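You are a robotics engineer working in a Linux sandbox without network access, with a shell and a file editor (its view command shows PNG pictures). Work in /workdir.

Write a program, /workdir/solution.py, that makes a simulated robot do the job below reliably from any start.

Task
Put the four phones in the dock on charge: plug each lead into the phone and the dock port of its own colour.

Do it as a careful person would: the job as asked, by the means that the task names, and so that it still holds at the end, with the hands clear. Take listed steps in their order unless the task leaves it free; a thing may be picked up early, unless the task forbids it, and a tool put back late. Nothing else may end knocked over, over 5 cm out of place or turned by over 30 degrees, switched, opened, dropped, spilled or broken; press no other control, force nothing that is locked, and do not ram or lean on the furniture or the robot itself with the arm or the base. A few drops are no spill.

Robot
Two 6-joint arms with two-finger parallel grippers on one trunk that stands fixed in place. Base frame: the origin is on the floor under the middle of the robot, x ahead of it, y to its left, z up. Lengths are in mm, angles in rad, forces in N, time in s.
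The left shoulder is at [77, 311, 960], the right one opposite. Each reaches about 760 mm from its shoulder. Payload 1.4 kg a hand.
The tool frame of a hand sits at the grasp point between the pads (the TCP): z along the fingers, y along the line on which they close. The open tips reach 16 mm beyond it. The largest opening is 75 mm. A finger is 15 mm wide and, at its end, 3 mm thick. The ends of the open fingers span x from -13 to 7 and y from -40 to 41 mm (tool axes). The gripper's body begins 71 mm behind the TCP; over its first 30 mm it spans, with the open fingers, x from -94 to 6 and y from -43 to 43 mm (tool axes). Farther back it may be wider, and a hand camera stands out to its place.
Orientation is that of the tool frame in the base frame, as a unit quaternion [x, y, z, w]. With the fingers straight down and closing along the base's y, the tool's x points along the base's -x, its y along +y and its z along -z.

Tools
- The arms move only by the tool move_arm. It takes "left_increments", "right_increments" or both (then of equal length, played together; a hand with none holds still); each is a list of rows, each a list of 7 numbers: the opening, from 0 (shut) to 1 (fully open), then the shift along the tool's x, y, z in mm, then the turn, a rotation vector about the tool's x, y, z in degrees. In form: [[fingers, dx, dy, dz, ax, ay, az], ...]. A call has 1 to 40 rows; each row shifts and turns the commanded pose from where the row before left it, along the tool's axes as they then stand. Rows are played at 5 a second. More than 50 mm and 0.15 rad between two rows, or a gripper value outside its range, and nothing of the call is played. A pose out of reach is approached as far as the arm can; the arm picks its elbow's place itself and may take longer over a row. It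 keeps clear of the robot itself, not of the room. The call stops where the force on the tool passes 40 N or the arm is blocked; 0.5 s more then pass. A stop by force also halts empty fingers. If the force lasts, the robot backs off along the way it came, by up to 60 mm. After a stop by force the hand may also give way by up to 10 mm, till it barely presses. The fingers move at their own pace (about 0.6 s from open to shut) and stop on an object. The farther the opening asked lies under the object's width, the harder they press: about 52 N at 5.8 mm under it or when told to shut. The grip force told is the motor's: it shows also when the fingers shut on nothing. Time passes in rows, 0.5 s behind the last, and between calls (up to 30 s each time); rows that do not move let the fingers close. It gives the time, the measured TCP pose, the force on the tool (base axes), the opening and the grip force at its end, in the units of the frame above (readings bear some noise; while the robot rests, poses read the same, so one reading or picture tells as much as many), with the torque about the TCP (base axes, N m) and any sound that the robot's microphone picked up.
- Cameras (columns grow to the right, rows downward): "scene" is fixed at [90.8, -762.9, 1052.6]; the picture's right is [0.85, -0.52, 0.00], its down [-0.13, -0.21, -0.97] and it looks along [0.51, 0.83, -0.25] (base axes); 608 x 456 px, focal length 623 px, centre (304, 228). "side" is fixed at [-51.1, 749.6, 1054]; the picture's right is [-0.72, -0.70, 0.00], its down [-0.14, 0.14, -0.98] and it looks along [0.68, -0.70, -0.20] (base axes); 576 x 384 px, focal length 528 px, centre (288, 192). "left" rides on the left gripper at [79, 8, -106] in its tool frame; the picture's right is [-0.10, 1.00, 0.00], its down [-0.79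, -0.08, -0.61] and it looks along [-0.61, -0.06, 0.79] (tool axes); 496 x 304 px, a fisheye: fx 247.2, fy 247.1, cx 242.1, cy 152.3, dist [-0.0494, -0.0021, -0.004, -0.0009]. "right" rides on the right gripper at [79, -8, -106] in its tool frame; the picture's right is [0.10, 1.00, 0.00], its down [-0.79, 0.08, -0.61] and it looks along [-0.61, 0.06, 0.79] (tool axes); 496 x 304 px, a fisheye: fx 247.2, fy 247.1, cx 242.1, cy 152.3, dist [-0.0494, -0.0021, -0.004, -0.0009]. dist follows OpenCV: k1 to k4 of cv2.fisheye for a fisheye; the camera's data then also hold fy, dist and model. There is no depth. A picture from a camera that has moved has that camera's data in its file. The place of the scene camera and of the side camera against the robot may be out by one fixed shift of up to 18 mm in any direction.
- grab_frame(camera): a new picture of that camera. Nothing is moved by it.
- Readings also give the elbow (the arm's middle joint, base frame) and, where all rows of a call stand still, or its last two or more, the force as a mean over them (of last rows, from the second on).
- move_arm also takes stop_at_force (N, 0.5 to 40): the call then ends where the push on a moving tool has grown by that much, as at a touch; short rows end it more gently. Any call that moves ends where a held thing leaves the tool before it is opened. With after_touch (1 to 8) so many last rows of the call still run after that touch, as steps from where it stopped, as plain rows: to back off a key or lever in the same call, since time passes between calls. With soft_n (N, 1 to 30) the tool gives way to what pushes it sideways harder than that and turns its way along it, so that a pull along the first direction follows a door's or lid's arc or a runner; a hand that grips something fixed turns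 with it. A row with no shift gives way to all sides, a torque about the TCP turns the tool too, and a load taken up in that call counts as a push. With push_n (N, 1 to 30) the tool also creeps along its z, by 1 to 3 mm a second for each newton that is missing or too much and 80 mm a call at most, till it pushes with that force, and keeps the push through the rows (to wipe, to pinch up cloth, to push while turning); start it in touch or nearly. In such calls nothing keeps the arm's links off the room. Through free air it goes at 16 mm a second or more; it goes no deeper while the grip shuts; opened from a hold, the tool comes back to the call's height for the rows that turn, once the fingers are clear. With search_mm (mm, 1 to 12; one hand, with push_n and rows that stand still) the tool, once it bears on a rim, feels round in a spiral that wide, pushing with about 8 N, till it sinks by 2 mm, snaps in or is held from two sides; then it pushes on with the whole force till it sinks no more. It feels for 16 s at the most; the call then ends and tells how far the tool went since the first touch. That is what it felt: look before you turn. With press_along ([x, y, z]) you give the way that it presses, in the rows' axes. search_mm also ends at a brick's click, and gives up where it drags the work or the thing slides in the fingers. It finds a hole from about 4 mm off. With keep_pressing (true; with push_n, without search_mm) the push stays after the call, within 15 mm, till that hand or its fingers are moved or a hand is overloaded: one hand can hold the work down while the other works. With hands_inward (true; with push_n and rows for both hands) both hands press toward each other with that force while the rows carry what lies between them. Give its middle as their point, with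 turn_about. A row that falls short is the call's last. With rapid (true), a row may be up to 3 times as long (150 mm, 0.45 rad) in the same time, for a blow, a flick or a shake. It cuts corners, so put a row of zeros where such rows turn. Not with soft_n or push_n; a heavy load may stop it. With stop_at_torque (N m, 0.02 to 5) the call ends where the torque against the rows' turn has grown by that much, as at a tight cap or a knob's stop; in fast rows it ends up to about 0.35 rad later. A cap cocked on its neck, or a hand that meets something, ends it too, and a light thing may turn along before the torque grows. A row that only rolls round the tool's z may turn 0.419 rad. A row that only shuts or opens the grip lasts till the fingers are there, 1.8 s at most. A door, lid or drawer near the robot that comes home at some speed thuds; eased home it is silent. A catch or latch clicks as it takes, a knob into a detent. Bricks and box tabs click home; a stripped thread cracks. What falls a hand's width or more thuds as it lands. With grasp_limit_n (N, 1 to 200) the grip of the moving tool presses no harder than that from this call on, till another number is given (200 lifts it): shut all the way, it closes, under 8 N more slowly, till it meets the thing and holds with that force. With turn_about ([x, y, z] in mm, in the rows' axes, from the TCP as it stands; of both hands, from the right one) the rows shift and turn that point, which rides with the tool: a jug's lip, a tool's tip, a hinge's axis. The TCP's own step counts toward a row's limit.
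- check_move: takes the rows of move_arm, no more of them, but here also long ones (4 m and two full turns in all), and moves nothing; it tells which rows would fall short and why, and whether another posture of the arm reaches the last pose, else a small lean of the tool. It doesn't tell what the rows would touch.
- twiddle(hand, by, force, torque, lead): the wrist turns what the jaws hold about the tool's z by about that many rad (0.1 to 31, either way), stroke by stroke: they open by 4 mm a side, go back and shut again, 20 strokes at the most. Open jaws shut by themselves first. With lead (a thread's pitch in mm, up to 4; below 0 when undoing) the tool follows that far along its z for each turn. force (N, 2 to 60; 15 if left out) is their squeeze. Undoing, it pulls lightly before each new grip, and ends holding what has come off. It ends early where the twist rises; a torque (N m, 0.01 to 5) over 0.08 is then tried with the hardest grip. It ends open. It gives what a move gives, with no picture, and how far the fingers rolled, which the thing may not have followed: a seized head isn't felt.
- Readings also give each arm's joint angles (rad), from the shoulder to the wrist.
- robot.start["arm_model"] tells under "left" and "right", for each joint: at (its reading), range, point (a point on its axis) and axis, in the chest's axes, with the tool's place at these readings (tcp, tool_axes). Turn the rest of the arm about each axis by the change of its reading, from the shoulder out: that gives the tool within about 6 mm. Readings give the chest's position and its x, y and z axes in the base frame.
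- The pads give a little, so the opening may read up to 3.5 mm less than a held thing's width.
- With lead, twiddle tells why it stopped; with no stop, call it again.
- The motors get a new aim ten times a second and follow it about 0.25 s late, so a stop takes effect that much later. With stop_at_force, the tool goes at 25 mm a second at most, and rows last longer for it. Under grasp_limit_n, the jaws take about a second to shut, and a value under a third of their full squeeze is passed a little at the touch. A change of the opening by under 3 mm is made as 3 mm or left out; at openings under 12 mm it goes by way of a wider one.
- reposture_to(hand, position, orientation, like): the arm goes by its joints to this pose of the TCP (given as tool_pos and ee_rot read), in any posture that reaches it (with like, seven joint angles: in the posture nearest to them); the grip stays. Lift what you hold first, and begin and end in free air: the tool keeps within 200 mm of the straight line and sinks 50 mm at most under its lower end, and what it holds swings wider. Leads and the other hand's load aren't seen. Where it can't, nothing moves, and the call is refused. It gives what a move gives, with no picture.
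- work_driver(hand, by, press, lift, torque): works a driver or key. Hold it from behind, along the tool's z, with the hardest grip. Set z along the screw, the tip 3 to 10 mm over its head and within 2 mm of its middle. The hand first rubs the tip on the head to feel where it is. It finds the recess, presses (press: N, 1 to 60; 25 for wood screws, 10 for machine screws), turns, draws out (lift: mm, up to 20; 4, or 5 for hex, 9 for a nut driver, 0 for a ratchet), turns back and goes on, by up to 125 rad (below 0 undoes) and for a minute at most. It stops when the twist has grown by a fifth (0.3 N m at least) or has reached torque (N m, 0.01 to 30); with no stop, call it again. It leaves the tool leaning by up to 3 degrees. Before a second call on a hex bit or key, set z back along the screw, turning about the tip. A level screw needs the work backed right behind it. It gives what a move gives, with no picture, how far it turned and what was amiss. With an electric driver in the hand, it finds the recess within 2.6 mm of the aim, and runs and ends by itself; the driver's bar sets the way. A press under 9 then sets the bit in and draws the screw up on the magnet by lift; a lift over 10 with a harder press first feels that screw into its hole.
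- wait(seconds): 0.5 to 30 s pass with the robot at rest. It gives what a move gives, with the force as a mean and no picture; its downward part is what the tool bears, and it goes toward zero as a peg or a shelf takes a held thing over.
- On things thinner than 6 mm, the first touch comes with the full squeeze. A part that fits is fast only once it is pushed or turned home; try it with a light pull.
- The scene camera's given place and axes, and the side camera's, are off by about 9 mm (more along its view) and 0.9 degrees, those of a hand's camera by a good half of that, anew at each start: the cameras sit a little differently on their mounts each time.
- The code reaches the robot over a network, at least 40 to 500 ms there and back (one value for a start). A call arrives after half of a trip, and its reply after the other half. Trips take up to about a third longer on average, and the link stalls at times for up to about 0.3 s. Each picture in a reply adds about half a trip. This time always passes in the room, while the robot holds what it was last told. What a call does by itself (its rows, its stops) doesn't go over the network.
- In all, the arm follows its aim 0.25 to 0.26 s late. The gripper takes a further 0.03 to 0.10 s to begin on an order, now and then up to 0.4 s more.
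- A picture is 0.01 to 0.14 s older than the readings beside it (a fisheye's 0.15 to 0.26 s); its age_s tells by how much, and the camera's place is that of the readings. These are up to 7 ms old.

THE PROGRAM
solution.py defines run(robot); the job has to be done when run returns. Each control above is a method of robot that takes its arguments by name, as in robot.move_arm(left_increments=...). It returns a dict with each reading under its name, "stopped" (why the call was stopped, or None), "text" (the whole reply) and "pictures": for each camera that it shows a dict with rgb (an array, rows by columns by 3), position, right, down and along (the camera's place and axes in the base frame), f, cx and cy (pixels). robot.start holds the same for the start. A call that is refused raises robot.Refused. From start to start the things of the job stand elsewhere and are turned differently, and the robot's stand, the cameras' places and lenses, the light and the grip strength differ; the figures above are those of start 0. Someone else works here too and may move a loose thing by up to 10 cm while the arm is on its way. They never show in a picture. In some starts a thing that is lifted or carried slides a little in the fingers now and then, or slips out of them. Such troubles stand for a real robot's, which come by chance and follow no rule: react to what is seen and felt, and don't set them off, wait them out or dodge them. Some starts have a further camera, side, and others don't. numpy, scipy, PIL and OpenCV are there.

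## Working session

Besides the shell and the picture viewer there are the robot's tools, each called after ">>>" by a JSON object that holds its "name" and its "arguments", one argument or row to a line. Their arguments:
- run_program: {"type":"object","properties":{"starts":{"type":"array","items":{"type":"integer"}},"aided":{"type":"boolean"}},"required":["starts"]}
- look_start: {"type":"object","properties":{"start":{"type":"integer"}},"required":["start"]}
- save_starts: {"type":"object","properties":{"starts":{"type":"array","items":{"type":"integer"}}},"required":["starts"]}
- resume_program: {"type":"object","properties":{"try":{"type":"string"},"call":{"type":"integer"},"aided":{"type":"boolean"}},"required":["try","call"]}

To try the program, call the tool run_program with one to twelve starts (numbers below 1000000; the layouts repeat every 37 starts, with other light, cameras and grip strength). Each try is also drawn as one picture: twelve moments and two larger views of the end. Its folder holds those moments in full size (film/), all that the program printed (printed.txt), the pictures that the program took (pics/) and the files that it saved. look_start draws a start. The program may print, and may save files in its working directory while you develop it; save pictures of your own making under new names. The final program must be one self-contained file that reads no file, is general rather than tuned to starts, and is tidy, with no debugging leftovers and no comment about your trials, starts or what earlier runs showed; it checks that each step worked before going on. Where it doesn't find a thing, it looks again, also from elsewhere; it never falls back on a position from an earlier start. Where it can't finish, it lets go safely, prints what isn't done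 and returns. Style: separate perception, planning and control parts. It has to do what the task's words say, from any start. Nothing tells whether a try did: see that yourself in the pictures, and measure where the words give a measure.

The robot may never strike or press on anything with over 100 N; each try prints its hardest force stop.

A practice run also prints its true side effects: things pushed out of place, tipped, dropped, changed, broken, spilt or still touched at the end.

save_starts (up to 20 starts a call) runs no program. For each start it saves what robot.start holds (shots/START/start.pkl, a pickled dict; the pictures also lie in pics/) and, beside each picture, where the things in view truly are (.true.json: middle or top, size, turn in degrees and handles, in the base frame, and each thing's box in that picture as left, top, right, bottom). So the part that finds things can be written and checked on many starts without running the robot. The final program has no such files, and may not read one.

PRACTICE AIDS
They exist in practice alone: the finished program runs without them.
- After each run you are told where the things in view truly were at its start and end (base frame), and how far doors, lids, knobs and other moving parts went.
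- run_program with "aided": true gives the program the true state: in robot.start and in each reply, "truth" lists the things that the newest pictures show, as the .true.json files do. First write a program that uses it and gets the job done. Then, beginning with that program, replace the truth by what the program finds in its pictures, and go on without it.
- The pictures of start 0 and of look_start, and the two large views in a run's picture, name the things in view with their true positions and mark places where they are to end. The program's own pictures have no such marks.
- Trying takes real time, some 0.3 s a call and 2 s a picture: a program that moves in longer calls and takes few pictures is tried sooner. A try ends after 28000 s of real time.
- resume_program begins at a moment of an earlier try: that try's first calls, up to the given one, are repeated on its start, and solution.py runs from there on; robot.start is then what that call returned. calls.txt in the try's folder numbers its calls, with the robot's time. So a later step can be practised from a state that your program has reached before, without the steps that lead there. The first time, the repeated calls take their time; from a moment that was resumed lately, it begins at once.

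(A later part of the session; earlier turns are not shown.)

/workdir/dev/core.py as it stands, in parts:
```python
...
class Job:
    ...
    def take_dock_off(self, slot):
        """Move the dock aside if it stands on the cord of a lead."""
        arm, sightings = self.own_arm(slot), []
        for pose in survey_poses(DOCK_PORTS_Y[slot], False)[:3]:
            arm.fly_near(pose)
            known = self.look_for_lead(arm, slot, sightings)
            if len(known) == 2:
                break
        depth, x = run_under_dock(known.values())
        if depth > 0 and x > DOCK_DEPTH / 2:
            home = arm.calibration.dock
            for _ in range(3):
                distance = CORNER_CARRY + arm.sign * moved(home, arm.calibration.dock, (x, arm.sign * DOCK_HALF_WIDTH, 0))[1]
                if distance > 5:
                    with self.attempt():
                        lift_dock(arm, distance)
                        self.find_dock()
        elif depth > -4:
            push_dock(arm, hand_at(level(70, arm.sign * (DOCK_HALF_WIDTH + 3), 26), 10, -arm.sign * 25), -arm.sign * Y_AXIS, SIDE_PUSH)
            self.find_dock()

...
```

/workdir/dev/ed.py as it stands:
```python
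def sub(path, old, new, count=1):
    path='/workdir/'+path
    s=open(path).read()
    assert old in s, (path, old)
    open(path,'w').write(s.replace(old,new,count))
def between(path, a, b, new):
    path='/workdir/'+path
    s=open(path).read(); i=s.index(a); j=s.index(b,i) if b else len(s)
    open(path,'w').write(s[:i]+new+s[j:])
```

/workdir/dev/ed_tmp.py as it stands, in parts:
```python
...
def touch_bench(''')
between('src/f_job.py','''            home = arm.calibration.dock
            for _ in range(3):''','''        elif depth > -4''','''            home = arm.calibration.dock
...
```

```bash
cd /workdir; cat dev/sum.sh dev/summ.py dev/build.sh dev/stub_main.py; cat dev/harness.py; ls runs | tail -20
```

```text
#!/bin/bash
# sum.sh PREFIX: one line a run
for d in /workdir/runs/$1*; do f=$d/out.txt; [ -f $f ] || continue
echo "$(basename $d) $(grep FINISHED $f | cut -c1-60) picks $(grep -c '^[0-9]* picked' $f) shifts $(grep -c 'put down' $f) pushF $(grep -c 'pushed False' $f) $(grep -c Traceback $f | sed 's/^0$//')"
grep "TROUBLE" $f | sed 's/TROUBLE in //' | cut -c1-90 | head -${N:-8} | sed 's/^/      /'; done
import json,glob,pickle,numpy as np
for s in range(37):
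    th={}
    for f in glob.glob(f'shots/{s}/pics/*.true.json'):
        for t in json.load(open(f))['things']: th[t['name']]=t
    st=pickle.load(open(f'shots/{s}/start.pkl','rb'))
    d=th.get('charging dock')
    print(s,len([c for c in ('scene','side') if c in st['pictures']]),'dock',(d['centre'],d['yaw']) if d else None,'L',[int(x) for x in st['left_tool_pos']],'R',[int(x) for x in st['right_tool_pos']], end=' ')
    print(' '.join('%s%s:%d,%d,%d/%d'%(n[0],n.split()[1][0].upper(),*t['centre'],t['yaw']) for n,t in th.items() if 'plug' in n))
    o=[n for n in th if not any(k in n for k in ('plug','phone','lead','dock'))]
    if o: print('   other',o)
#!/bin/bash
cd /workdir; cat src/[a-z]_*.py > dev/core.py
import sys; sys.path.insert(0,'/workdir/dev')
from harness import *
def run(robot):
    robot=Spy(robot); instrument()
    try: core.run(robot)
    except Exception: P(traceback.format_exc())
    P('time',time.time()-robot.t0)
"""dev only: wraps the robot and the program's steps to log them"""
import sys,pickle,time,traceback,functools
sys.path.insert(0,'/workdir/dev')
import core
from core import *
np.set_printoptions(precision=1,suppress=True,linewidth=220)
OUT=[None]; SPY=[None]; KEEP=[True]
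def P(*a):
    if OUT[0] is None: OUT[0]=open('out.txt','w')
    print(*a,file=OUT[0],flush=True)
class Spy:
    def __init__(s,robot):
        s.robot=robot; s.start=robot.start; s.Refused=robot.Refused; s.n=0; s.T={}; s.last=robot.start; s.upd(robot.start); s.t0=time.time(); s.pics=0; SPY[0]=s
    def upd(s,r):
        for t in r.get('truth',[]): s.T[t['name']]=t
    def __getattr__(s,name):
        f=getattr(s.robot,name)
        def g(**k):
            r=f(**k); s.n+=1; s.upd(r)
            if 'left_tool_pos' in r: s.last=r
            if r.get('stopped') or 'out of reach' in r['text'] and name=='move_arm': P('   !!',s.n,r.get('stopped'),[l for l in r['text'].split('\n') if 'reach' in l])
            if name=='check_move' and 'fall short' in r['text']: P('      check',s.n,r['text'][:160].replace('\n',' '))
            if True:
                for l in r['text'].split('\n'):
                    if 'sound' in l or 'heard' in l: P('      ',s.n,l[:120])
            return r
        return g
    def show(s,name):
        t=s.T.get(name); d=s.T.get('charging dock')
        if not t or not d: return None
        D=level(*d['centre'][:2],720,d['yaw']+90)@level(-72,0,0)
        return carry(invert(D),t['centre']).round(0),round((t.get('yaw',0)-d['yaw']+180)%360-180),t.get('tilt')
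def dump(name,obj):
    pickle.dump(obj,open(name+'.pkl','wb'))
def keep(arm,picture,tag,**more):
    dump('%03d_%s'%(arm.robot.n,tag),dict(data=picture.data,hand=arm.hand,mount=arm.mount,width=arm.width,read=arm.read,angles=arm.angles,truth=dict(arm.robot.T),dock=arm.calibration.dock,paints=arm.dock.paints,occupied=[(s,h.name) for s,h in arm.dock.occupied],load=arm.load,doubt=arm.calibration.doubt(arm.angles),**more))
_init=Picture.__init__
def init(self,data): _init(self,data); self.data=data
Picture.__init__=init
def pose6(T): return np.r_[T[:3,3],Rotation.from_matrix(T[:3,:3]).as_euler('ZYX',degrees=True)]
def hand6(H): return np.r_[H[:3,3],Rotation.from_matrix(H[:3,:3]@np.diag([-1,1,-1])).as_euler('ZYX',degrees=True)]
def freeze(name,job,**more):
    arms=[job.left,job.right]; r=arms[0].robot
    for a in arms: a.robot=None
    tried,job.tried=job.tried,[]
    dump(name,dict(job=job,n=r.n,**more))
    job.tried=tried
    for a in arms: a.robot=r
    P('frozen',name,'at call',r.n)
def thaw(path,spy):
    d=pickle.load(open(path,'rb')); j=d['job']
    for a in (j.left,j.right): a.robot=spy; a.adrift=getattr(a,'adrift',False); a.posture=spy.start[a.side+'_joint angles']
    j.plugged,j.dock.occupied,j.dock.latched=({(s,WIDE if sh==WIDE else SLIM) for s,sh in S} for S in (j.plugged,j.dock.occupied,j.dock.latched))
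    if not hasattr(j,'takers'): j.takers={(s,h):j.own_arm(s) for s in range(4) for h in (WIDE,SLIM)}
    j.takers={(s,WIDE if h==WIDE else SLIM):a for (s,h),a in j.takers.items()}
    j.tried=[]; j.combs=0; j.dock.popped=False
    spy.n=d['n']; return d
def wrap(owner,name,after=None,before=None):
    if not hasattr(owner,name): return
    f=getattr(owner,name)
    @functools.wraps(f)
    def g(*a,**k):
        if before: before(*a,**k)
        try: r=f(*a,**k)
        except Trouble as e:
            if not getattr(e,'told',0): P(SPY[0].n,'TROUBLE in',name,e); e.told=1
            raise
        if after: after(r,*a,**k)
        return r
    setattr(owner,name,g)
N=lambda:SPY[0].n
def lead_truth(paint): return {sh.name:SPY[0].show(f'{sh.name} {COLOURS[paint]} plug') for sh in (WIDE,SLIM)}
CTX={}
def instrument():
    look=Arm.look
    def look2(a,*x,**k):
        H=a.hand; p=look(a,*x,**k); CTX['jump']=untwist(invert(H)@a.hand)
        if KEEP[0]: keep(a,p,a.side,sighted=a.sighting is not None)
        CTX['sight']=a.sighting and (a.sighting.inliers,round(float(a.sighting.share),2))
        if np.abs(CTX['jump']).max()>4 or a.sighting is None: P('     look',N(),a.side,hand6(a.hand).round(0),CTX['jump'],CTX['sight'])
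        return p
    Arm.look=look2
    fp=core.fit_plug
    def fp2(*a,**k):
        r=fp(*a,**k); CTX.setdefault('fits',[]).append(r); return r
    core.fit_plug=fp2
    def clear(*a,**k): CTX['fits']=[]
    def shares(): s=[round(float(f.share),2) for f,_ in CTX['fits']]; return s if len(s)<5 else (s[0],max(s))
    wrap(core,'locate_dock',lambda r,a:P(N(),'located',a.side,a.calibration.state[:10],untwist(invert(a.given_mount)@a.mount)[:3]))
    wrap(core,'find_plugs',lambda r,p,c,b,paint,sh:P('  ',N(),'plugs',COLOURS[paint],[(l.shape.name,pose6(l.pose)[:4].round(0),round(float(l.quality),2),round(l.distance)) for l in r]))
    def told(r,nm,pl,f):
        if r is None or r.way: P('  ',N(),'plan',nm,pl.shape.name,'fussy' if f else '',*([None] if r is None else [hand6(r.hand).round(0),r.opening,hand6(r.way[-1]).round(0)]))
        else: P('  ',N(),'grip',hand6(r.hand).round(0),r.opening)
    wrap(core,'plan_grip',lambda r,a,pl,o,f:told(r,'grip',pl,f))
    wrap(core,'plan_shift',lambda r,a,t,pl,o,f:told(r,'shift',pl,f))
    wrap(core,'plan_draw',lambda r,a,t,pl,o,f,k:told(r,k,pl,f))
    wrap(core,'plan_comb',lambda r,a,s,h:P('  ',N(),'plan comb',r and [hand6(w).round(0) for w in r]))
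    wrap(core,'rake',lambda r,a,w:P(N(),'raked',hand6(a.hand),a.force))
    def tk(r,j):
        t=''.join(a.side[0] for a in j.takers.values())
        if t!=CTX.get('tk'): P(N(),'takers',t)
        CTX['tk']=t
    wrap(Job,'share_out_ports',tk)
    wrap(BenchMap,'lies_over',lambda r,b,pl,p:r and P('  ',N(),'lies over',COLOURS[pl.paint],pl.shape.name))
    wrap(core,'plan_lift',lambda r,a,pl:told(r,'lift',pl,False))
    wrap(core,'run_under_dock',lambda r,p:P(N(),'under dock',np.array(r)))
    wrap(core,'lift_dock',lambda r,a,d:P(N(),'lifted dock',round(d),*([SPY[0].T['charging dock']['centre']] if SPY[0].T else [])))
    wrap(Job,'take_lead_off',None,lambda j,*a:freeze('job%03d'%N(),j))
    wrap(core,'plan_room',lambda r,*a:P(N(),'room',r))
    wrap(core,'push_dock',lambda r,a,*d:P(N(),'pushed dock',*([SPY[0].T['charging dock']['centre']] if SPY[0].T else [])))
    wrap(core,'touch_bench',lambda r,a,h:P('  ',N(),'touch',hand6(a.hand),'aim',hand6(h)[:2],a.force))
    wrap(core,'pick_up',lambda r,a,g:P(N(),'picked',g.plug.shape.name,'w',a.width,untwist(invert(flat(g.plug.pose,g.plug.shape.height/2))@g.hand@r)[[0,2,4]],shares()),clear)
    def tipinfo(a,shape,held,aim): return pose6(invert(aim)@a.hand@held@level(shape.tip,0,0))
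    def tr(a,shape,aim):
        slot=int(np.argmin([abs(port_pose(k,shape)[1,3]-aim[1,3]) for k in range(4)]))
        return [SPY[0].show(f'{shape.name} {COLOURS[a.dock.paints[slot]]} plug')] if SPY[0].T else []
    wrap(core,'find_held_plug',lambda r,p,m,shape,paint,held:P('  ',N(),'in hand',None if r is None else untwist(invert(held)@r)[[0,2,4]],*([SPY[0].show(f'{shape.name} {COLOURS[paint]} plug')] if SPY[0].T else [])))
    wrap(core,'plan_carry',lambda r,a,shape,held,*x:P('  ',N(),'carry',[pose6(h@held)[:3].round(0) for h in r]))
    wrap(core,'hold_dock',lambda r,a,y:P(N(),'hold',hand6(a.hand),a.force))
    wrap(core,'line_up',lambda r,a,shape,held,aim:P('  ',N(),'lined up',tipinfo(a,shape,held,aim),CTX['sight'],a.force,*tr(a,shape,aim)))
    def prepush(a,shape,held,aim,pu): CTX['push']=(shape,held,aim)
    def pushed(r,a,shape,held,aim,pu): CTX['push']=None; P('  ',N(),'pushed',r,a.force,*tr(a,shape,aim))
    wrap(core,'push_in',pushed,prepush)
    def looked(r,a,*x,**k):
        if CTX.get('push'):
            shape,held,aim=CTX['push']; P('      ',N(),'tip',tipinfo(a,shape,held,aim),'F',a.force,*tr(a,shape,aim))
    wrap(Arm,'look',looked)
    for n in ('insert','examine_plug','grasp_in_port','check_hold','sight_dock','close_on'): wrap(core,n)
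    wrap(core,'put_down',lambda r,a,way:P(N(),'put down',hand6(way[-1])))
    wrap(core,'pinch_cord',lambda r,a,g:P(N(),'pinched',a.width))
    def settled(r,a,*x,**k):
        if CTX.get('push'):
            shape,held,aim=CTX['push']; P('      ',N(),'tip~',tipinfo(a,shape,held,aim)[:3],'F',a.force)
    wrap(Arm,'settle',settled)
    wrap(core,'find_seated_plug',lambda r,p,c,shape,paint,port:P(N(),'seated',shape.name,COLOURS[paint],r and round(r,1),shares(),*([lead_truth(paint)] if SPY[0].T else [])),clear)
    wrap(Job,'approach_lead'); wrap(Job,'recover',None,lambda j:(P('-- recover'),CTX.update(push=None)))
    wrap(Job,'connect',None,lambda j,slot,*a,**k:j.loose(slot) and (P('== connect',slot,'t',round(time.time()-SPY[0].t0)),freeze('job%03d'%N(),j)))
    wrap(Job,'advance',None,lambda j,*a,**k:freeze('job%03d'%N(),j))
    wrap(Job,'finish',lambda r,j:P('FINISHED',len(j.plugged),'calls',N(),'clock',SPY[0].last['clock']))
059_start65
060_start15
060_start2
060_start51
060_start59
060_start65
060_start73
061_start15
062_start102
062_start110
062_start136
062_start39
062_start52
062_start88
062_start95
062_start96
063_start88
064_start29
064_start52
064_start88
```

```bash
cd /workdir/dev; python3 - <<'E'
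from ed import *
sub('src/f_job.py',"                if distance > 5:\n","                if distance > 8:\n")
E
cd /workdir; bash dev/build.sh; cp dev/core.py solution.py; cp -r src bak/src_065; python3 -c "import solution"; grep -n "distance > 8" solution.py
```

```text
1745:                if distance > 8:
```

>>> {"name": "run_program", "arguments": {
  "starts": [74,75,76,77,78,79,80,81,82,83,84,85]
}}

```text
start 74: the program ran to its end; ended at 1276 s after 904 calls; force stops 0; side effects: ch green lead a on the floor; ch green lead c on the floor; picture: runs/065_start74/film.png
truly, at the start (base frame, mm): yellow lead middle [561.0, 348.0, 722.0]; wide yellow plug middle [623.0, 411.0, 724.0], turned -58.0 degrees; slim yellow plug middle [645.0, 375.0, 724.0], turned -58.0 degrees; purple lead middle [439.0, 256.0, 722.0]; wide purple plug middle [526.0, 267.0, 724.0], turned -96.0 degrees; slim purple plug middle [522.0, 225.0, 724.0], turned -96.0 degrees; green lead middle [677.0, -239.0, 722.0]; wide green plug middle [757.0, -203.0, 724.0], turned -80.0 degrees; slim green plug middle [765.0, -244.0, 724.0], turned -80.0 degrees; orange lead middle [518.0, -383.0, 722.0]; wide orange plug middle [590.0, -331.0, 724.0], turned -68.0 degrees; slim orange plug middle [606.0, -370.0, 724.0], turned -68.0 degrees; ultraviolet curing lamp plug middle [740.0, 558.0, 805.0], turned 0.0 degrees
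truly, at the end (base frame, mm): yellow lead middle [408.0, 155.0, 743.0]; wide yellow plug middle [493.0, 170.0, 742.0], turned -94.0 degrees; slim yellow plug middle [491.0, 129.0, 771.0], turned -94.0 degrees; purple lead middle [403.0, 71.0, 743.0]; wide purple plug middle [488.0, 88.0, 742.0], turned -94.0 degrees; slim purple plug middle [485.0, 47.0, 771.0], turned -94.0 degrees; green lead middle [432.0, -114.0, 3.0]; wide green plug middle [370.0, -150.0, 4.0], turned 74.0 degrees; slim green plug middle [335.0, -54.0, 5.0], turned 68.0 degrees; orange lead middle [394.0, -138.0, 745.0]; wide orange plug middle [473.0, -158.0, 742.0], turned -94.0 degrees; slim orange plug middle [475.0, -118.0, 771.0], turned -94.0 degrees; yellow phone middle [573.0, 124.0, 771.0], turned -94.0 degrees; curing lamp key middle [745.0, 290.0, 784.0], slid to -0.0 (shut 0.0, open 2.0); ultraviolet curing lamp middle [745.0, 330.0, 752.0], turned -90.0 degrees; orange phone middle [557.0, -123.0, 771.0], turned -94.0 degrees
truly, parts that move: curing lamp key slides from 0 (shut) to 2 (open) mm: -0 at the start, -0 to -0 on the way, -0 at the end; new phone battery pull tab turns from -9 (shut) to 180 (open) degrees: -9 at the start, -9 to -9 on the way, -9 at the end
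Not done: the wide plug of the green lead is not in its port.
Not done: the slim plug of the green lead is not in its port.

start 75: the program ran to its end; ended at 2142 s after 1590 calls; force stops 0; side effects: none; picture: runs/065_start75/film.png
truly, at the start (base frame, mm): yellow lead middle [418.0, 466.0, 722.0]; wide yellow plug middle [506.0, 459.0, 724.0], turned -109.0 degrees; slim yellow plug middle [493.0, 419.0, 724.0], turned -109.0 degrees; purple lead middle [523.0, 345.0, 722.0]; wide purple plug middle [611.0, 342.0, 724.0], turned -106.0 degrees; green lead middle [495.0, -143.0, 722.0]; wide green plug middle [581.0, -158.0, 724.0], turned -114.0 degrees; slim green plug middle [565.0, -197.0, 724.0], turned -114.0 degrees; orange lead middle [439.0, -253.0, 722.0]; wide orange plug middle [520.0, -287.0, 724.0], turned -127.0 degrees; slim orange plug middle [495.0, -321.0, 724.0], turned -127.0 degrees; ultraviolet curing lamp plug middle [690.0, 608.0, 805.0], turned 0.0 degrees
truly, at the end (base frame, mm): yellow lead middle [370.0, 211.0, 742.0]; wide yellow plug middle [453.0, 236.0, 742.0], turned -88.0 degrees; slim yellow plug middle [454.0, 195.0, 771.0], turned -88.0 degrees; purple lead middle [373.0, 133.0, 741.0]; wide purple plug middle [456.0, 154.0, 742.0], turned -88.0 degrees; slim purple plug middle [457.0, 113.0, 771.0], turned -87.0 degrees; green lead middle [435.0, -21.0, 728.0]; wide green plug middle [461.0, -9.0, 742.0], turned -91.0 degrees; slim green plug middle [411.0, -44.0, 728.0], turned 84.0 degrees; orange lead middle [407.0, -110.0, 738.0]; wide orange plug middle [466.0, -92.0, 742.0], turned -88.0 degrees; slim orange plug middle [464.0, -51.0, 769.0], turned -87.0 degrees; yellow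 phone middle [537.0, 198.0, 771.0], turned -88.0 degrees; ultraviolet curing lamp middle [695.0, 380.0, 752.0], turned -90.0 degrees; microfibre cloth middle [696.0, -277.0, 723.0], its own corners [[765.0, -344.0, 723.0], [761.0, -214.0, 725.0], [631.0, -213.0, 723.0], [635.0, -342.0, 723.0]], 100% lying open; orange phone middle [547.0, -47.0, 771.0], turned -88.0 degrees
truly, parts that move: curing lamp key slides from 0 (shut) to 2 (open) mm: -0 at the start, -0 to -0 on the way, -0 at the end
Setback: the plug has tipped in the fingers.
Setback: the right arm was held up.
Setback: the plug does not show between the fingers.
Setback: the grip closed to 16.9 mm on the wide plug.
Setback: the grip closed to 8.1 mm on the wide plug.
Setback: the grip closed to 8.1 mm on the wide plug.
Setback: the plug is not between the fingers.
Setback: the grip closed to 8.1 mm on the slim plug.
Setback: the grip closed to 7.0 mm on the slim plug.
Setback: the grip closed to 7.0 mm on the slim plug.
Setback: the grip closed to 7.0 mm on the slim plug.
Setback: the grip closed to 7.0 mm on the slim plug.
Setback: the plug is not between the fingers.
Setback: the plug is not between the fingers.
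Setback: the grip closed to 7.0 mm on the slim plug.
Not done: the slim plug of the green lead is not in its port.

start 76: the program ran to its end; ended at 1163 s after 693 calls; force stops 0; side effects: none; picture: runs/065_start76/film.png
truly, at the start (base frame, mm): yellow lead middle [398.0, 293.0, 722.0]; wide yellow plug middle [489.0, 299.0, 725.0], turned -99.0 degrees; slim yellow plug middle [476.0, 253.0, 724.0], turned -103.0 degrees; purple lead middle [513.0, 277.0, 722.0]; wide purple plug middle [598.0, 260.0, 724.0], turned -115.0 degrees; slim purple plug middle [582.0, 221.0, 724.0], turned -116.0 degrees; green lead middle [400.0, -300.0, 722.0]; wide green plug middle [486.0, -284.0, 724.0], turned -93.0 degrees; slim green plug middle [484.0, -326.0, 724.0], turned -93.0 degrees; orange lead middle [514.0, -338.0, 722.0]; wide orange plug middle [595.0, -314.0, 724.0], turned -127.0 degrees; slim orange plug middle [570.0, -348.0, 724.0], turned -127.0 degrees; yellow phone middle [501.0, 93.0, 771.0], turned -84.0 degrees; purple phone middle [509.0, 11.0, 771.0], turned -84.0 degrees; charging dock middle [516.0, -29.0, 748.0], turned -84.0 degrees; green phone middle [517.0, -70.0, 771.0], turned -84.0 degrees
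truly, at the end (base frame, mm): yellow lead middle [346.0, 75.0, 667.0]; wide yellow plug middle [334.0, 85.0, 521.0], turned 63.0 degrees; slim yellow plug middle [420.0, 85.0, 771.0], turned -84.0 degrees; purple lead middle [342.0, 19.0, 742.0]; wide purple plug middle [423.0, 44.0, 742.0], turned -84.0 degrees; slim purple plug middle [428.0, 4.0, 771.0], turned -84.0 degrees; green lead middle [359.0, -109.0, 746.0]; wide green plug middle [440.0, -119.0, 742.0], turned -84.0 degrees; slim green plug middle [436.0, -79.0, 771.0], turned -84.0 degrees; orange lead middle [386.0, -211.0, 779.0]; wide orange plug middle [448.0, -201.0, 742.0], turned -84.0 degrees; slim orange plug middle [444.0, -160.0, 771.0], turned -84.0 degrees; orange phone middle [526.0, -152.0, 771.0], turned -84.0 degrees; microfibre cloth middle [696.0, -377.0, 723.0], its own corners [[765.0, -444.0, 723.0], [761.0, -314.0, 725.0], [631.0, -312.0, 723.0], [635.0, -442.0, 723.0]], 100% lying open; yellow phone middle [501.0, 93.0, 771.0], turned -84.0 degrees; green phone middle [518.0, -71.0, 771.0], turned -84.0 degrees
truly, parts that move: curing lamp key slides from 0 (shut) to 2 (open) mm: -0 at the start, -0 to -0 on the way, -0 at the end
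Not done: the wide plug of the yellow lead is not in its port.

start 77: the program ran to its end; ended at 859 s after 684 calls; force stops 0; side effects: none; picture: runs/065_start77/film.png
truly, at the start (base frame, mm): yellow lead middle [345.0, 436.0, 722.0]; wide yellow plug middle [424.0, 474.0, 724.0], turned -78.0 degrees; slim yellow plug middle [433.0, 433.0, 724.0], turned -78.0 degrees; purple lead middle [410.0, 351.0, 722.0]; wide purple plug middle [494.0, 377.0, 724.0], turned -86.0 degrees; slim purple plug middle [497.0, 336.0, 724.0], turned -86.0 degrees; green lead middle [414.0, -127.0, 722.0]; wide green plug middle [497.0, -98.0, 724.0], turned -85.0 degrees; slim green plug middle [502.0, -140.0, 724.0], turned -85.0 degrees; orange lead middle [282.0, -249.0, 722.0]; wide orange plug middle [346.0, -189.0, 724.0], turned -61.0 degrees; slim orange plug middle [367.0, -226.0, 724.0], turned -61.0 degrees; orange phone middle [435.0, -1.0, 771.0], turned -93.0 degrees; yellow phone middle [447.0, 245.0, 771.0], turned -93.0 degrees; green phone middle [439.0, 81.0, 771.0], turned -93.0 degrees; purple phone middle [443.0, 163.0, 771.0], turned -93.0 degrees
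truly, at the end (base frame, mm): yellow lead middle [283.0, 266.0, 743.0]; wide yellow plug middle [367.0, 286.0, 742.0], turned -91.0 degrees; slim yellow plug middle [367.0, 244.0, 771.0], turned -91.0 degrees; purple lead middle [281.0, 186.0, 747.0]; wide purple plug middle [366.0, 204.0, 742.0], turned -91.0 degrees; slim purple plug middle [365.0, 163.0, 771.0], turned -91.0 degrees; green lead middle [286.0, 57.0, 742.0]; wide green plug middle [362.0, 41.0, 742.0], turned -97.0 degrees; slim green plug middle [364.0, 81.0, 771.0], turned -91.0 degrees; orange lead middle [283.0, -21.0, 746.0]; wide orange plug middle [362.0, -42.0, 742.0], turned -91.0 degrees; slim orange plug middle [363.0, -1.0, 771.0], turned -91.0 degrees; yellow phone middle [449.0, 244.0, 771.0], turned -91.0 degrees; curing lamp key middle [595.0, 390.0, 784.0], slid to -0.0 (shut 0.0, open 2.0); ultraviolet curing lamp middle [595.0, 430.0, 752.0], turned -90.0 degrees; microfibre cloth middle [596.0, -227.0, 723.0], its own corners [[665.0, -294.0, 723.0], [661.0, -164.0, 725.0], [531.0, -163.0, 723.0], [535.0, -292.0, 723.0]], 100% lying open
truly, parts that move: curing lamp key slides from 0 (shut) to 2 (open) mm: -0 at the start, -0 to -0 on the way, -0 at the end

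start 78: the program ran to its end; ended at 3252 s after 2798 calls; force stops 0; side effects: none; picture: runs/065_start78/film.png
truly, at the start (base frame, mm): yellow lead middle [379.0, 282.0, 722.0]; wide yellow plug middle [443.0, 342.0, 724.0], turned -60.0 degrees; slim yellow plug middle [464.0, 306.0, 724.0], turned -60.0 degrees; purple lead middle [459.0, 269.0, 725.0]; wide purple plug middle [543.0, 298.0, 724.0], turned -87.0 degrees; slim purple plug middle [545.0, 256.0, 724.0], turned -87.0 degrees; green lead middle [395.0, -234.0, 722.0]; wide green plug middle [479.0, -210.0, 724.0], turned -87.0 degrees; slim green plug middle [481.0, -252.0, 724.0], turned -87.0 degrees; orange lead middle [334.0, -331.0, 722.0]; wide orange plug middle [414.0, -293.0, 724.0], turned -79.0 degrees; slim orange plug middle [422.0, -334.0, 724.0], turned -79.0 degrees; purple phone middle [462.0, 58.0, 771.0], turned -99.0 degrees; yellow phone middle [475.0, 139.0, 771.0], turned -99.0 degrees; orange phone middle [437.0, -104.0, 771.0], turned -99.0 degrees; green phone middle [450.0, -23.0, 771.0], turned -99.0 degrees
truly, at the end (base frame, mm): yellow lead middle [332.0, 157.0, 775.0]; wide yellow plug middle [357.0, 234.0, 728.0], turned -43.0 degrees; slim yellow plug middle [395.0, 152.0, 771.0], turned 82.0 degrees; purple lead middle [322.0, 135.0, 744.0]; wide purple plug middle [388.0, 111.0, 742.0], turned -98.0 degrees; slim purple plug middle [382.0, 73.0, 771.0], turned -100.0 degrees; green lead middle [287.0, -30.0, 745.0]; wide green plug middle [363.0, -50.0, 742.0], turned -100.0 degrees; slim green plug middle [370.0, -11.0, 771.0], turned -98.0 degrees; orange lead middle [274.0, -102.0, 745.0]; wide orange plug middle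 [350.0, -131.0, 742.0], turned -100.0 degrees; slim orange plug middle [357.0, -92.0, 771.0], turned -98.0 degrees; curing lamp key middle [645.0, 290.0, 784.0], slid to -0.0 (shut 0.0, open 2.0); yellow phone middle [477.0, 139.0, 771.0], turned -99.0 degrees; ultraviolet curing lamp middle [645.0, 330.0, 752.0], turned -90.0 degrees; green circuit board middle [625.0, 180.0, 721.0], turned 85.0 degrees
truly, parts that move: curing lamp key slides from 0 (shut) to 2 (open) mm: -0 at the start, -0 to -0 on the way, -0 at the end; bath start key slides from 0 (shut) to 2 (open) mm: -0 at the start, -0 to -0 on the way, -0 at the end
Setback: the plug is not between the fingers.
Setback: the plug would not go in.
Setback: the grip closed to 7.0 mm on the slim plug.
Setback: the grip closed to 7.0 mm on the slim plug.
Setback: the grip closed to 7.0 mm on the slim plug.
Setback: the grip closed to 7.0 mm on the slim plug.
Setback: there is no way to the port.
Setback: there is no way to the port.
Setback: the right arm was held up.
Setback: the grip closed to 7.0 mm on the slim plug.
Setback: the grip closed to 7.0 mm on the slim plug.
Setback: the plug would not go in.
Setback: the grip closed to 8.0 mm on the slim plug.
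Setback: the grip closed to 2.6 mm on the wide plug.
Setback: the grip closed to 8.2 mm on the wide plug.
Setback: the grip closed to 7.8 mm on the wide plug.
Setback: the grip closed to 8.2 mm on the wide plug.
Setback: the grip closed to 8.2 mm on the wide plug.
Setback: the grip closed to 8.2 mm on the wide plug.
Setback: the grip closed to 8.0 mm on the wide plug.
Setback: the grip closed to 8.0 mm on the wide plug.
Setback: the grip closed to 8.2 mm on the wide plug.
Not done: the wide plug of the yellow lead is not in its port.

start 79: the program ran to its end; ended at 953 s after 719 calls; force stops 1, the hardest at 40 N; side effects: none; picture: runs/065_start79/film.png
truly, at the start (base frame, mm): yellow lead middle [327.0, 364.0, 722.0]; wide yellow plug middle [392.0, 423.0, 724.0], turned -61.0 degrees; slim yellow plug middle [413.0, 387.0, 724.0], turned -61.0 degrees; purple lead middle [479.0, 288.0, 722.0]; wide purple plug middle [565.0, 308.0, 724.0], turned -91.0 degrees; slim purple plug middle [564.0, 266.0, 724.0], turned -91.0 degrees; green lead middle [543.0, -187.0, 723.0]; wide green plug middle [622.0, -152.0, 724.0], turned -77.0 degrees; slim green plug middle [632.0, -193.0, 724.0], turned -77.0 degrees; orange lead middle [464.0, -200.0, 722.0]; wide orange plug middle [549.0, -179.0, 724.0], turned -90.0 degrees; slim orange plug middle [550.0, -221.0, 724.0], turned -90.0 degrees
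truly, at the end (base frame, mm): yellow lead middle [328.0, 190.0, 743.0]; wide yellow plug middle [412.0, 214.0, 742.0], turned -88.0 degrees; slim yellow plug middle [412.0, 174.0, 771.0], turned -88.0 degrees; purple lead middle [331.0, 112.0, 739.0]; wide purple plug middle [414.0, 132.0, 742.0], turned -89.0 degrees; slim purple plug middle [414.0, 90.0, 771.0], turned -88.0 degrees; green lead middle [340.0, -21.0, 743.0]; wide green plug middle [418.0, -32.0, 742.0], turned -89.0 degrees; slim green plug middle [417.0, 8.0, 771.0], turned -88.0 degrees; orange lead middle [340.0, -96.0, 746.0]; wide orange plug middle [421.0, -114.0, 742.0], turned -89.0 degrees; slim orange plug middle [420.0, -73.0, 771.0], turned -88.0 degrees; yellow phone middle [495.0, 176.0, 771.0], turned -88.0 degrees; curing lamp key middle [645.0, 340.0, 784.0], slid to -0.0 (shut 0.0, open 2.0); ultraviolet curing lamp middle [645.0, 380.0, 752.0], turned -90.0 degrees; microfibre cloth middle [646.0, -277.0, 723.0], its own corners [[715.0, -344.0, 723.0], [711.0, -214.0, 725.0], [581.0, -213.0, 723.0], [585.0, -342.0, 723.0]], 100% lying open
truly, parts that move: curing lamp key slides from 0 (shut) to 2 (open) mm: -0 at the start, -0 to -0 on the way, -0 at the end; new phone battery pull tab turns from -9 (shut) to 180 (open) degrees: -9 at the start, -9 to -9 on the way, -9 at the end
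Setback: the plug would not go in.

start 80: the program ran to its end; ended at 698 s after 571 calls; force stops 0; side effects: none; picture: runs/065_start80/film.png
truly, at the start (base frame, mm): yellow lead middle [341.0, 428.0, 722.0]; wide yellow plug middle [429.0, 422.0, 724.0], turned -108.0 degrees; slim yellow plug middle [416.0, 381.0, 724.0], turned -108.0 degrees; purple lead middle [308.0, 339.0, 722.0]; wide purple plug middle [395.0, 330.0, 724.0], turned -110.0 degrees; slim purple plug middle [381.0, 290.0, 724.0], turned -110.0 degrees; green lead middle [326.0, -182.0, 722.0]; wide green plug middle [412.0, -164.0, 724.0], turned -92.0 degrees; slim green plug middle [411.0, -206.0, 724.0], turned -92.0 degrees; orange lead middle [448.0, -219.0, 722.0]; wide orange plug middle [511.0, -152.0, 724.0], turned -75.0 degrees; slim orange plug middle [523.0, -193.0, 724.0], turned -75.0 degrees; yellow phone middle [437.0, 192.0, 771.0], turned -89.0 degrees; orange phone middle [442.0, -54.0, 771.0], turned -89.0 degrees; purple phone middle [439.0, 110.0, 771.0], turned -89.0 degrees; green phone middle [440.0, 28.0, 771.0], turned -89.0 degrees
truly, at the end (base frame, mm): yellow lead middle [271.0, 209.0, 743.0]; wide yellow plug middle [355.0, 232.0, 742.0], turned -89.0 degrees; slim yellow plug middle [356.0, 191.0, 771.0], turned -89.0 degrees; purple lead middle [273.0, 126.0, 743.0]; wide purple plug middle [356.0, 150.0, 742.0], turned -89.0 degrees; slim purple plug middle [357.0, 110.0, 771.0], turned -89.0 degrees; green lead middle [279.0, 1.0, 746.0]; wide green plug middle [359.0, -14.0, 742.0], turned -89.0 degrees; slim green plug middle [359.0, 26.0, 771.0], turned -89.0 degrees; orange lead middle [281.0, -86.0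, 763.0]; wide orange plug middle [361.0, -96.0, 742.0], turned -89.0 degrees; slim orange plug middle [360.0, -55.0, 771.0], turned -89.0 degrees; yellow phone middle [438.0, 192.0, 771.0], turned -89.0 degrees; curing lamp key middle [595.0, 340.0, 784.0], slid to -0.0 (shut 0.0, open 2.0); ultraviolet curing lamp middle [595.0, 380.0, 752.0], turned -90.0 degrees; microfibre cloth middle [596.0, -277.0, 723.0], its own corners [[665.0, -344.0, 723.0], [661.0, -214.0, 725.0], [531.0, -213.0, 723.0], [535.0, -342.0, 723.0]], 100% lying open
truly, parts that move: curing lamp key slides from 0 (shut) to 2 (open) mm: -0 at the start, -0 to -0 on the way, -0 at the end

start 81: the program ran to its end; ended at 786 s after 589 calls; force stops 0; side effects: none; picture: runs/065_start81/film.png
truly, at the start (base frame, mm): yellow lead middle [501.0, 459.0, 722.0]; wide yellow plug middle [589.0, 453.0, 724.0], turned -108.0 degrees; slim yellow plug middle [577.0, 413.0, 724.0], turned -108.0 degrees; purple lead middle [427.0, 392.0, 722.0]; wide purple plug middle [514.0, 382.0, 724.0], turned -110.0 degrees; slim purple plug middle [500.0, 342.0, 724.0], turned -110.0 degrees; green lead middle [675.0, -98.0, 722.0]; wide green plug middle [761.0, -78.0, 724.0], turned -91.0 degrees; slim green plug middle [761.0, -120.0, 724.0], turned -91.0 degrees; orange lead middle [455.0, -267.0, 722.0]; wide orange plug middle [522.0, -210.0, 724.0], turned -63.0 degrees; slim orange plug middle [541.0, -247.0, 724.0], turned -63.0 degrees; orange phone middle [574.0, -4.0, 771.0], turned -87.0 degrees; green phone middle [570.0, 78.0, 771.0], turned -87.0 degrees; charging dock middle [571.0, 119.0, 748.0], turned -87.0 degrees; purple phone middle [566.0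, 160.0, 771.0], turned -87.0 degrees
truly, at the end (base frame, mm): yellow lead middle [395.0, 255.0, 742.0]; wide yellow plug middle [478.0, 279.0, 742.0], turned -87.0 degrees; slim yellow plug middle [480.0, 238.0, 771.0], turned -87.0 degrees; purple lead middle [399.0, 172.0, 743.0]; wide purple plug middle [482.0, 197.0, 742.0], turned -87.0 degrees; slim purple plug middle [484.0, 157.0, 771.0], turned -87.0 degrees; green lead middle [410.0, 50.0, 746.0]; wide green plug middle [491.0, 33.0, 742.0], turned -87.0 degrees; slim green plug middle [489.0, 74.0, 771.0], turned -87.0 degrees; orange lead middle [414.0, -34.0, 746.0]; wide orange plug middle [495.0, -49.0, 742.0], turned -87.0 degrees; slim orange plug middle [493.0, -8.0, 771.0], turned -87.0 degrees; yellow phone middle [562.0, 242.0, 771.0], turned -87.0 degrees; curing lamp key middle [745.0, 390.0, 784.0], slid to -0.0 (shut 0.0, open 2.0); ultraviolet curing lamp middle [745.0, 430.0, 752.0], turned -90.0 degrees; microfibre cloth middle [746.0, -227.0, 723.0], its own corners [[815.0, -294.0, 723.0], [811.0, -164.0, 725.0], [681.0, -163.0, 723.0], [685.0, -292.0, 723.0]], 100% lying open
truly, parts that move: curing lamp key slides from 0 (shut) to 2 (open) mm: -0 at the start, -0 to -0 on the way, -0 at the end

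start 82: the program ran to its end; ended at 823 s after 656 calls; force stops 0; side effects: none; picture: runs/065_start82/film.png
truly, at the start (base frame, mm): yellow lead middle [391.0, 366.0, 722.0]; wide yellow plug middle [469.0, 405.0, 724.0], turned -77.0 degrees; slim yellow plug middle [479.0, 365.0, 724.0], turned -78.0 degrees; purple lead middle [465.0, 314.0, 722.0]; wide purple plug middle [553.0, 307.0, 724.0], turned -108.0 degrees; slim purple plug middle [540.0, 267.0, 724.0], turned -108.0 degrees; green lead middle [541.0, -241.0, 726.0]; wide green plug middle [614.0, -191.0, 724.0], turned -70.0 degrees; slim green plug middle [629.0, -231.0, 724.0], turned -70.0 degrees; orange lead middle [461.0, -240.0, 722.0]; wide orange plug middle [546.0, -264.0, 724.0], turned -119.0 degrees; slim orange plug middle [526.0, -301.0, 724.0], turned -119.0 degrees; purple phone middle [486.0, 63.0, 771.0], turned -95.0 degrees; yellow phone middle [494.0, 144.0, 771.0], turned -95.0 degrees; green phone middle [479.0, -19.0, 771.0], turned -95.0 degrees; charging dock middle [486.0, 21.0, 748.0], turned -95.0 degrees
truly, at the end (base frame, mm): yellow lead middle [331.0, 180.0, 743.0]; wide yellow plug middle [416.0, 193.0, 742.0], turned -95.0 degrees; slim yellow plug middle [413.0, 152.0, 771.0], turned -95.0 degrees; purple lead middle [324.0, 101.0, 741.0]; wide purple plug middle [409.0, 111.0, 742.0], turned -95.0 degrees; slim purple plug middle [405.0, 70.0, 771.0], turned -95.0 degrees; green lead middle [317.0, -46.0, 751.0]; wide green plug middle [393.0, -52.0, 742.0], turned -96.0 degrees; slim green plug middle [397.0, -13.0, 771.0], turned -95.0 degrees; orange lead middle [308.0, -108.0, 746.0]; wide orange plug middle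 [386.0, -134.0, 742.0], turned -96.0 degrees; slim orange plug middle [389.0, -95.0, 771.0], turned -94.0 degrees; curing lamp key middle [645.0, 290.0, 784.0], slid to -0.0 (shut 0.0, open 2.0); ultraviolet curing lamp middle [645.0, 330.0, 752.0], turned -90.0 degrees; yellow phone middle [494.0, 144.0, 771.0], turned -95.0 degrees; orange phone middle [471.0, -101.0, 771.0], turned -94.0 degrees
truly, parts that move: curing lamp key slides from 0 (shut) to 2 (open) mm: -0 at the start, -0 to -0 on the way, -0 at the end

start 83: the program ran to its end; ended at 1093 s after 674 calls; force stops 2, the hardest at 40 N; side effects: none; picture: runs/065_start83/film.png
truly, at the start (base frame, mm): yellow lead middle [468.0, 382.0, 722.0]; wide yellow plug middle [544.0, 425.0, 724.0], turned -74.0 degrees; slim yellow plug middle [556.0, 384.0, 724.0], turned -74.0 degrees; purple lead middle [388.0, 310.0, 722.0]; wide purple plug middle [476.0, 307.0, 724.0], turned -106.0 degrees; slim purple plug middle [465.0, 266.0, 724.0], turned -106.0 degrees; green lead middle [461.0, -181.0, 722.0]; wide green plug middle [547.0, -167.0, 724.0], turned -94.0 degrees; slim green plug middle [545.0, -208.0, 724.0], turned -94.0 degrees; orange lead middle [360.0, -283.0, 722.0]; wide orange plug middle [441.0, -247.0, 724.0], turned -80.0 degrees; slim orange plug middle [448.0, -288.0, 724.0], turned -80.0 degrees; yellow phone middle [514.0, 168.0, 771.0], turned -90.0 degrees; orange phone middle [512.0, -78.0, 771.0], turned -90.0 degrees; green phone middle [512.0, 4.0, 771.0], turned -90.0 degrees; purple phone middle [513.0, 86.0, 771.0], turned -90.0 degrees
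truly, at the end (base frame, mm): yellow lead middle [348.0, 192.0, 741.0]; wide yellow plug middle [432.0, 210.0, 742.0], turned -91.0 degrees; slim yellow plug middle [432.0, 169.0, 771.0], turned -90.0 degrees; purple lead middle [347.0, 108.0, 743.0]; wide purple plug middle [432.0, 128.0, 742.0], turned -90.0 degrees; slim purple plug middle [431.0, 88.0, 771.0], turned -90.0 degrees; green lead middle [351.0, -16.0, 746.0]; wide green plug middle [430.0, -36.0, 742.0], turned -91.0 degrees; slim green plug middle [431.0, 4.0, 771.0], turned -90.0 degrees; orange lead middle [350.0, -98.0, 746.0]; wide orange plug middle [430.0, -118.0, 742.0], turned -91.0 degrees; slim orange plug middle [430.0, -78.0, 771.0], turned -90.0 degrees; curing lamp key middle [645.0, 340.0, 784.0], slid to -0.0 (shut 0.0, open 2.0); ultraviolet curing lamp middle [645.0, 380.0, 752.0], turned -90.0 degrees; yellow phone middle [514.0, 168.0, 771.0], turned -90.0 degrees; microfibre cloth middle [646.0, -277.0, 723.0], its own corners [[715.0, -344.0, 723.0], [711.0, -214.0, 725.0], [581.0, -213.0, 723.0], [585.0, -342.0, 723.0]], 100% lying open
truly, parts that move: curing lamp key slides from 0 (shut) to 2 (open) mm: -0 at the start, -0 to -0 on the way, -0 at the end
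Setback: the right arm was held up.
Setback: the right arm was held up.

start 84: the program ran to its end; ended at 881 s after 629 calls; force stops 0; side effects: none; picture: runs/065_start84/film.png
truly, at the start (base frame, mm): yellow lead middle [439.0, 393.0, 722.0]; wide yellow plug middle [527.0, 392.0, 724.0], turned -104.0 degrees; slim yellow plug middle [517.0, 351.0, 724.0], turned -104.0 degrees; purple lead middle [444.0, 279.0, 722.0]; wide purple plug middle [531.0, 293.0, 724.0], turned -94.0 degrees; slim purple plug middle [528.0, 251.0, 724.0], turned -94.0 degrees; green lead middle [424.0, -238.0, 722.0]; wide green plug middle [509.0, -215.0, 724.0], turned -88.0 degrees; slim green plug middle [511.0, -257.0, 724.0], turned -88.0 degrees; orange lead middle [457.0, -322.0, 722.0]; wide orange plug middle [542.0, -300.0, 724.0], turned -89.0 degrees; slim orange plug middle [543.0, -342.0, 724.0], turned -89.0 degrees; ultraviolet curing lamp plug middle [640.0, 558.0, 805.0], turned 0.0 degrees
truly, at the end (base frame, mm): yellow lead middle [327.0, 136.0, 742.0]; wide yellow plug middle [410.0, 159.0, 742.0], turned -88.0 degrees; slim yellow plug middle [411.0, 118.0, 771.0], turned -88.0 degrees; purple lead middle [329.0, 57.0, 742.0]; wide purple plug middle [413.0, 77.0, 742.0], turned -88.0 degrees; slim purple plug middle [412.0, 37.0, 771.0], turned -88.0 degrees; green lead middle [337.0, -70.0, 746.0]; wide green plug middle [418.0, -88.0, 742.0], turned -88.0 degrees; slim green plug middle [417.0, -48.0, 771.0], turned -88.0 degrees; orange lead middle [340.0, -156.0, 748.0]; wide orange plug middle [420.0, -170.0, 742.0], turned -88.0 degrees; slim orange plug middle [419.0, -129.0, 771.0], turned -88.0 degrees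; orange phone middle [502.0, -126.0, 771.0], turned -88.0 degrees; yellow phone middle [494.0, 120.0, 771.0], turned -88.0 degrees; ultraviolet curing lamp middle [645.0, 330.0, 752.0], turned -90.0 degrees; microfibre cloth middle [646.0, -327.0, 723.0], its own corners [[715.0, -394.0, 723.0], [711.0, -264.0, 725.0], [581.0, -263.0, 723.0], [585.0, -392.0, 723.0]], 100% lying open
truly, parts that move: curing lamp key slides from 0 (shut) to 2 (open) mm: -0 at the start, -0 to -0 on the way, -0 at the end

start 85: the program ran to its end; ended at 888 s after 590 calls; force stops 0; side effects: none; picture: runs/065_start85/film.png
truly, at the start (base frame, mm): yellow lead middle [355.0, 371.0, 722.0]; wide yellow plug middle [443.0, 375.0, 724.0], turned -101.0 degrees; slim yellow plug middle [435.0, 333.0, 724.0], turned -101.0 degrees; purple lead middle [360.0, 288.0, 722.0]; wide purple plug middle [448.0, 296.0, 724.0], turned -99.0 degrees; slim purple plug middle [442.0, 255.0, 724.0], turned -99.0 degrees; green lead middle [376.0, -296.0, 723.0]; wide green plug middle [442.0, -233.0, 724.0], turned -60.0 degrees; slim green plug middle [452.0, -264.0, 725.0], turned -48.0 degrees; orange lead middle [442.0, -337.0, 724.0]; wide orange plug middle [530.0, -329.0, 724.0], turned -98.0 degrees; slim orange plug middle [523.0, -371.0, 724.0], turned -99.0 degrees; yellow phone middle [470.0, 127.0, 771.0], turned -82.0 degrees; purple phone middle [482.0, 45.0, 771.0], turned -82.0 degrees; charging dock middle [491.0, 5.0, 748.0], turned -82.0 degrees; green phone middle [494.0, -36.0, 771.0], turned -82.0 degrees
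truly, at the end (base frame, mm): yellow lead middle [303.0, 123.0, 743.0]; wide yellow plug middle [383.0, 156.0, 742.0], turned -82.0 degrees; slim yellow plug middle [389.0, 115.0, 771.0], turned -82.0 degrees; purple lead middle [315.0, 44.0, 742.0]; wide purple plug middle [395.0, 74.0, 742.0], turned -82.0 degrees; slim purple plug middle [401.0, 34.0, 771.0], turned -81.0 degrees; green lead middle [342.0, -94.0, 742.0]; wide green plug middle [419.0, -88.0, 742.0], turned -82.0 degrees; slim green plug middle [413.0, -49.0, 771.0], turned -82.0 degrees; orange lead middle [349.0, -148.0, 747.0]; wide orange plug middle [431.0, -169.0, 742.0], turned -82.0 degrees; slim orange plug middle [425.0, -129.0, 771.0], turned -82.0 degrees; orange phone middle [506.0, -117.0, 771.0], turned -82.0 degrees; microfibre cloth middle [646.0, -327.0, 723.0], its own corners [[715.0, -394.0, 723.0], [711.0, -264.0, 725.0], [581.0, -263.0, 723.0], [585.0, -392.0, 723.0]], 100% lying open; yellow phone middle [471.0, 127.0, 771.0], turned -82.0 degrees; ultraviolet curing lamp middle [645.0, 330.0, 752.0], turned -90.0 degrees
truly, parts that move: curing lamp key slides from 0 (shut) to 2 (open) mm: -0 at the start, -0 to -0 on the way, -0 at the end
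```

```bash
cd /workdir; ls runs/065_start74 runs/065_start74/film; ls runs/065_start74/pics | head; ls runs/065_start74/pics | wc -l; head -c 1500 runs/065_start74/calls.txt; cat dev/shots.py; cat dev/top.py; cat dev/res.sh; df -h /workdir | tail -1
```

```text
runs/065_start74:
calls.txt
film
film.png
pics
printed.txt
solution.py

runs/065_start74/film:
00_0s.png
01_40s.png
02_89s.png
03_134s.png
04_215s.png
05_298s.png
06_456s.png
07_628s.png
08_778s.png
09_909s.png
10_1121s.png
11_1276s.png
000_left.json
000_left.png
000_right.json
000_right.png
000_scene.json
000_scene.png
000_side.json
000_side.png
006_left.json
006_left.png
428
1 0.2 s check_move
2 2.7 s move_arm
3 2.9 s check_move
4 7.5 s move_arm
5 7.8 s grab_frame
6 9.9 s check_move
7 13.8 s move_arm
8 13.9 s grab_frame
9 14.3 s check_move
10 17.4 s move_arm
11 17.5 s grab_frame
12 18.1 s check_move
13 20.2 s move_arm
14 20.4 s grab_frame
15 20.7 s check_move
16 23.2 s move_arm
17 23.4 s grab_frame
18 23.7 s check_move
19 27.4 s move_arm
20 27.6 s grab_frame
21 27.9 s check_move
22 30.6 s move_arm
23 30.7 s check_move
24 34.4 s move_arm
25 34.6 s grab_frame
26 36.6 s check_move
27 39.9 s move_arm
28 40.1 s grab_frame
29 40.4 s check_move
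30 43.5 s move_arm
31 43.7 s grab_frame
32 44.0 s check_move
33 46.1 s move_arm
34 46.3 s grab_frame
35 46.6 s check_move
36 49.1 s move_arm
37 49.3 s grab_frame
38 49.6 s check_move
39 53.3 s move_arm
40 53.5 s grab_frame
41 53.8 s check_move
42 56.5 s move_arm
43 56.8 s check_move
44 58.4 s move_arm
45 58.6 s grab_frame
46 60.8 s check_move
47 62.5 s move_arm
48 62.7 s grab_frame
49 64.7 s check_move
50 66.6 s move_arm
51 66.8 s grab_frame
52 68.7 s check_move
53 70.8 s move_arm
54 71.0 s grab_frame
55 73.0 s check_move
56 74.9 s move_arm
57 75.1 s check_move
58 77.2 s move_arm
59 77.4 s grab_frame
60 79.3 s check_move
61 81.0 s move_arm
62 81.2 s grab_frame
63 83.1 s check_move
64 85.2 s move_arm
65 85.4 s check_move
66 85.6 s check_move
67 85.8 s check_move
68 86.1 s check_move
69 86.3 s check_move
70 86.5 s check_move
71 86.7 s check_move
72 86.9 s check_move
73 87.1 s check_move
74 88.8 s move_arm
75 89.0 sfrom dbg import *
run,out,cols,k=sys.argv[1],sys.argv[2],int(sys.argv[3]),float(sys.argv[4])
ims=[]
for n in sys.argv[5:]:
    r=run
    if ':' in n: r,n=n.split(':'); r=run.split('_start')[0]+'_start'+r
    f=sorted(glob.glob(f'/workdir/runs/{r}/[0-9]*_*t.pkl'),key=lambda f:abs(int(f.split('/')[-1].split('_')[0])-int(n)+.1))[0]
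    p,d=kept(f); im=canvas(p,k); cv2.putText(im,r[4:]+' '+f.split('/')[-1][:-4],(3,16),0,.55,(0,0,255),2); ims.append(im)
cv2.imwrite('/workdir/v/'+out,grid(ims,cols))
"""top.py out RUN:call:side ... : bench seen from above beside the dock"""
from dbg import *
ims=[]
for a in sys.argv[2:]:
    run,n,s=a.split(':'); s=int(s)
    f=sorted(glob.glob(f'/workdir/runs/{run}/[0-9]*_*t.pkl'),key=lambda f:abs(int(f.split('/')[-1].split('_')[0])-int(n)+.1))[0]
    p,d=kept(f); cam=d['hand']@d['mount']
    y,x=np.meshgrid(np.arange(130,430,.6),np.arange(280,-110,-.6))
    uv=p.project(carry(invert(cam),np.dstack([x,s*y,0*x+2])))
    im=(255*(Picture.sample(p.rgb,uv).clip(0,255)/255)**.8).astype(np.uint8)[...,::-1].copy()
    cv2.rectangle(im,(-5,int((280-144)/.6)),(int(55/.6),int(280/.6)),(0,0,255),1)
    cv2.putText(im,f'{run} {n}',(3,20),0,.55,(0,0,255),2); ims.append(im)
cv2.imwrite('/workdir/v/'+sys.argv[1],grid(ims,min(3,len(ims))))
#!/bin/bash
# res.sh RUN CALL "python statement on job": write a solution.py that goes on from a frozen job
cat > /workdir/solution.py <<X
import sys; sys.path.insert(0,'/workdir/dev')
from harness import *
def run(robot):
    robot=Spy(robot); instrument()
    job=thaw('/workdir/runs/$1/job%03d.pkl'%$2,robot)['job']
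    try:
        $3
    except Exception: P(traceback.format_exc())
    P('time',time.time()-robot.t0)
X
/dev/vda        252G   15G   67G  18% /
```

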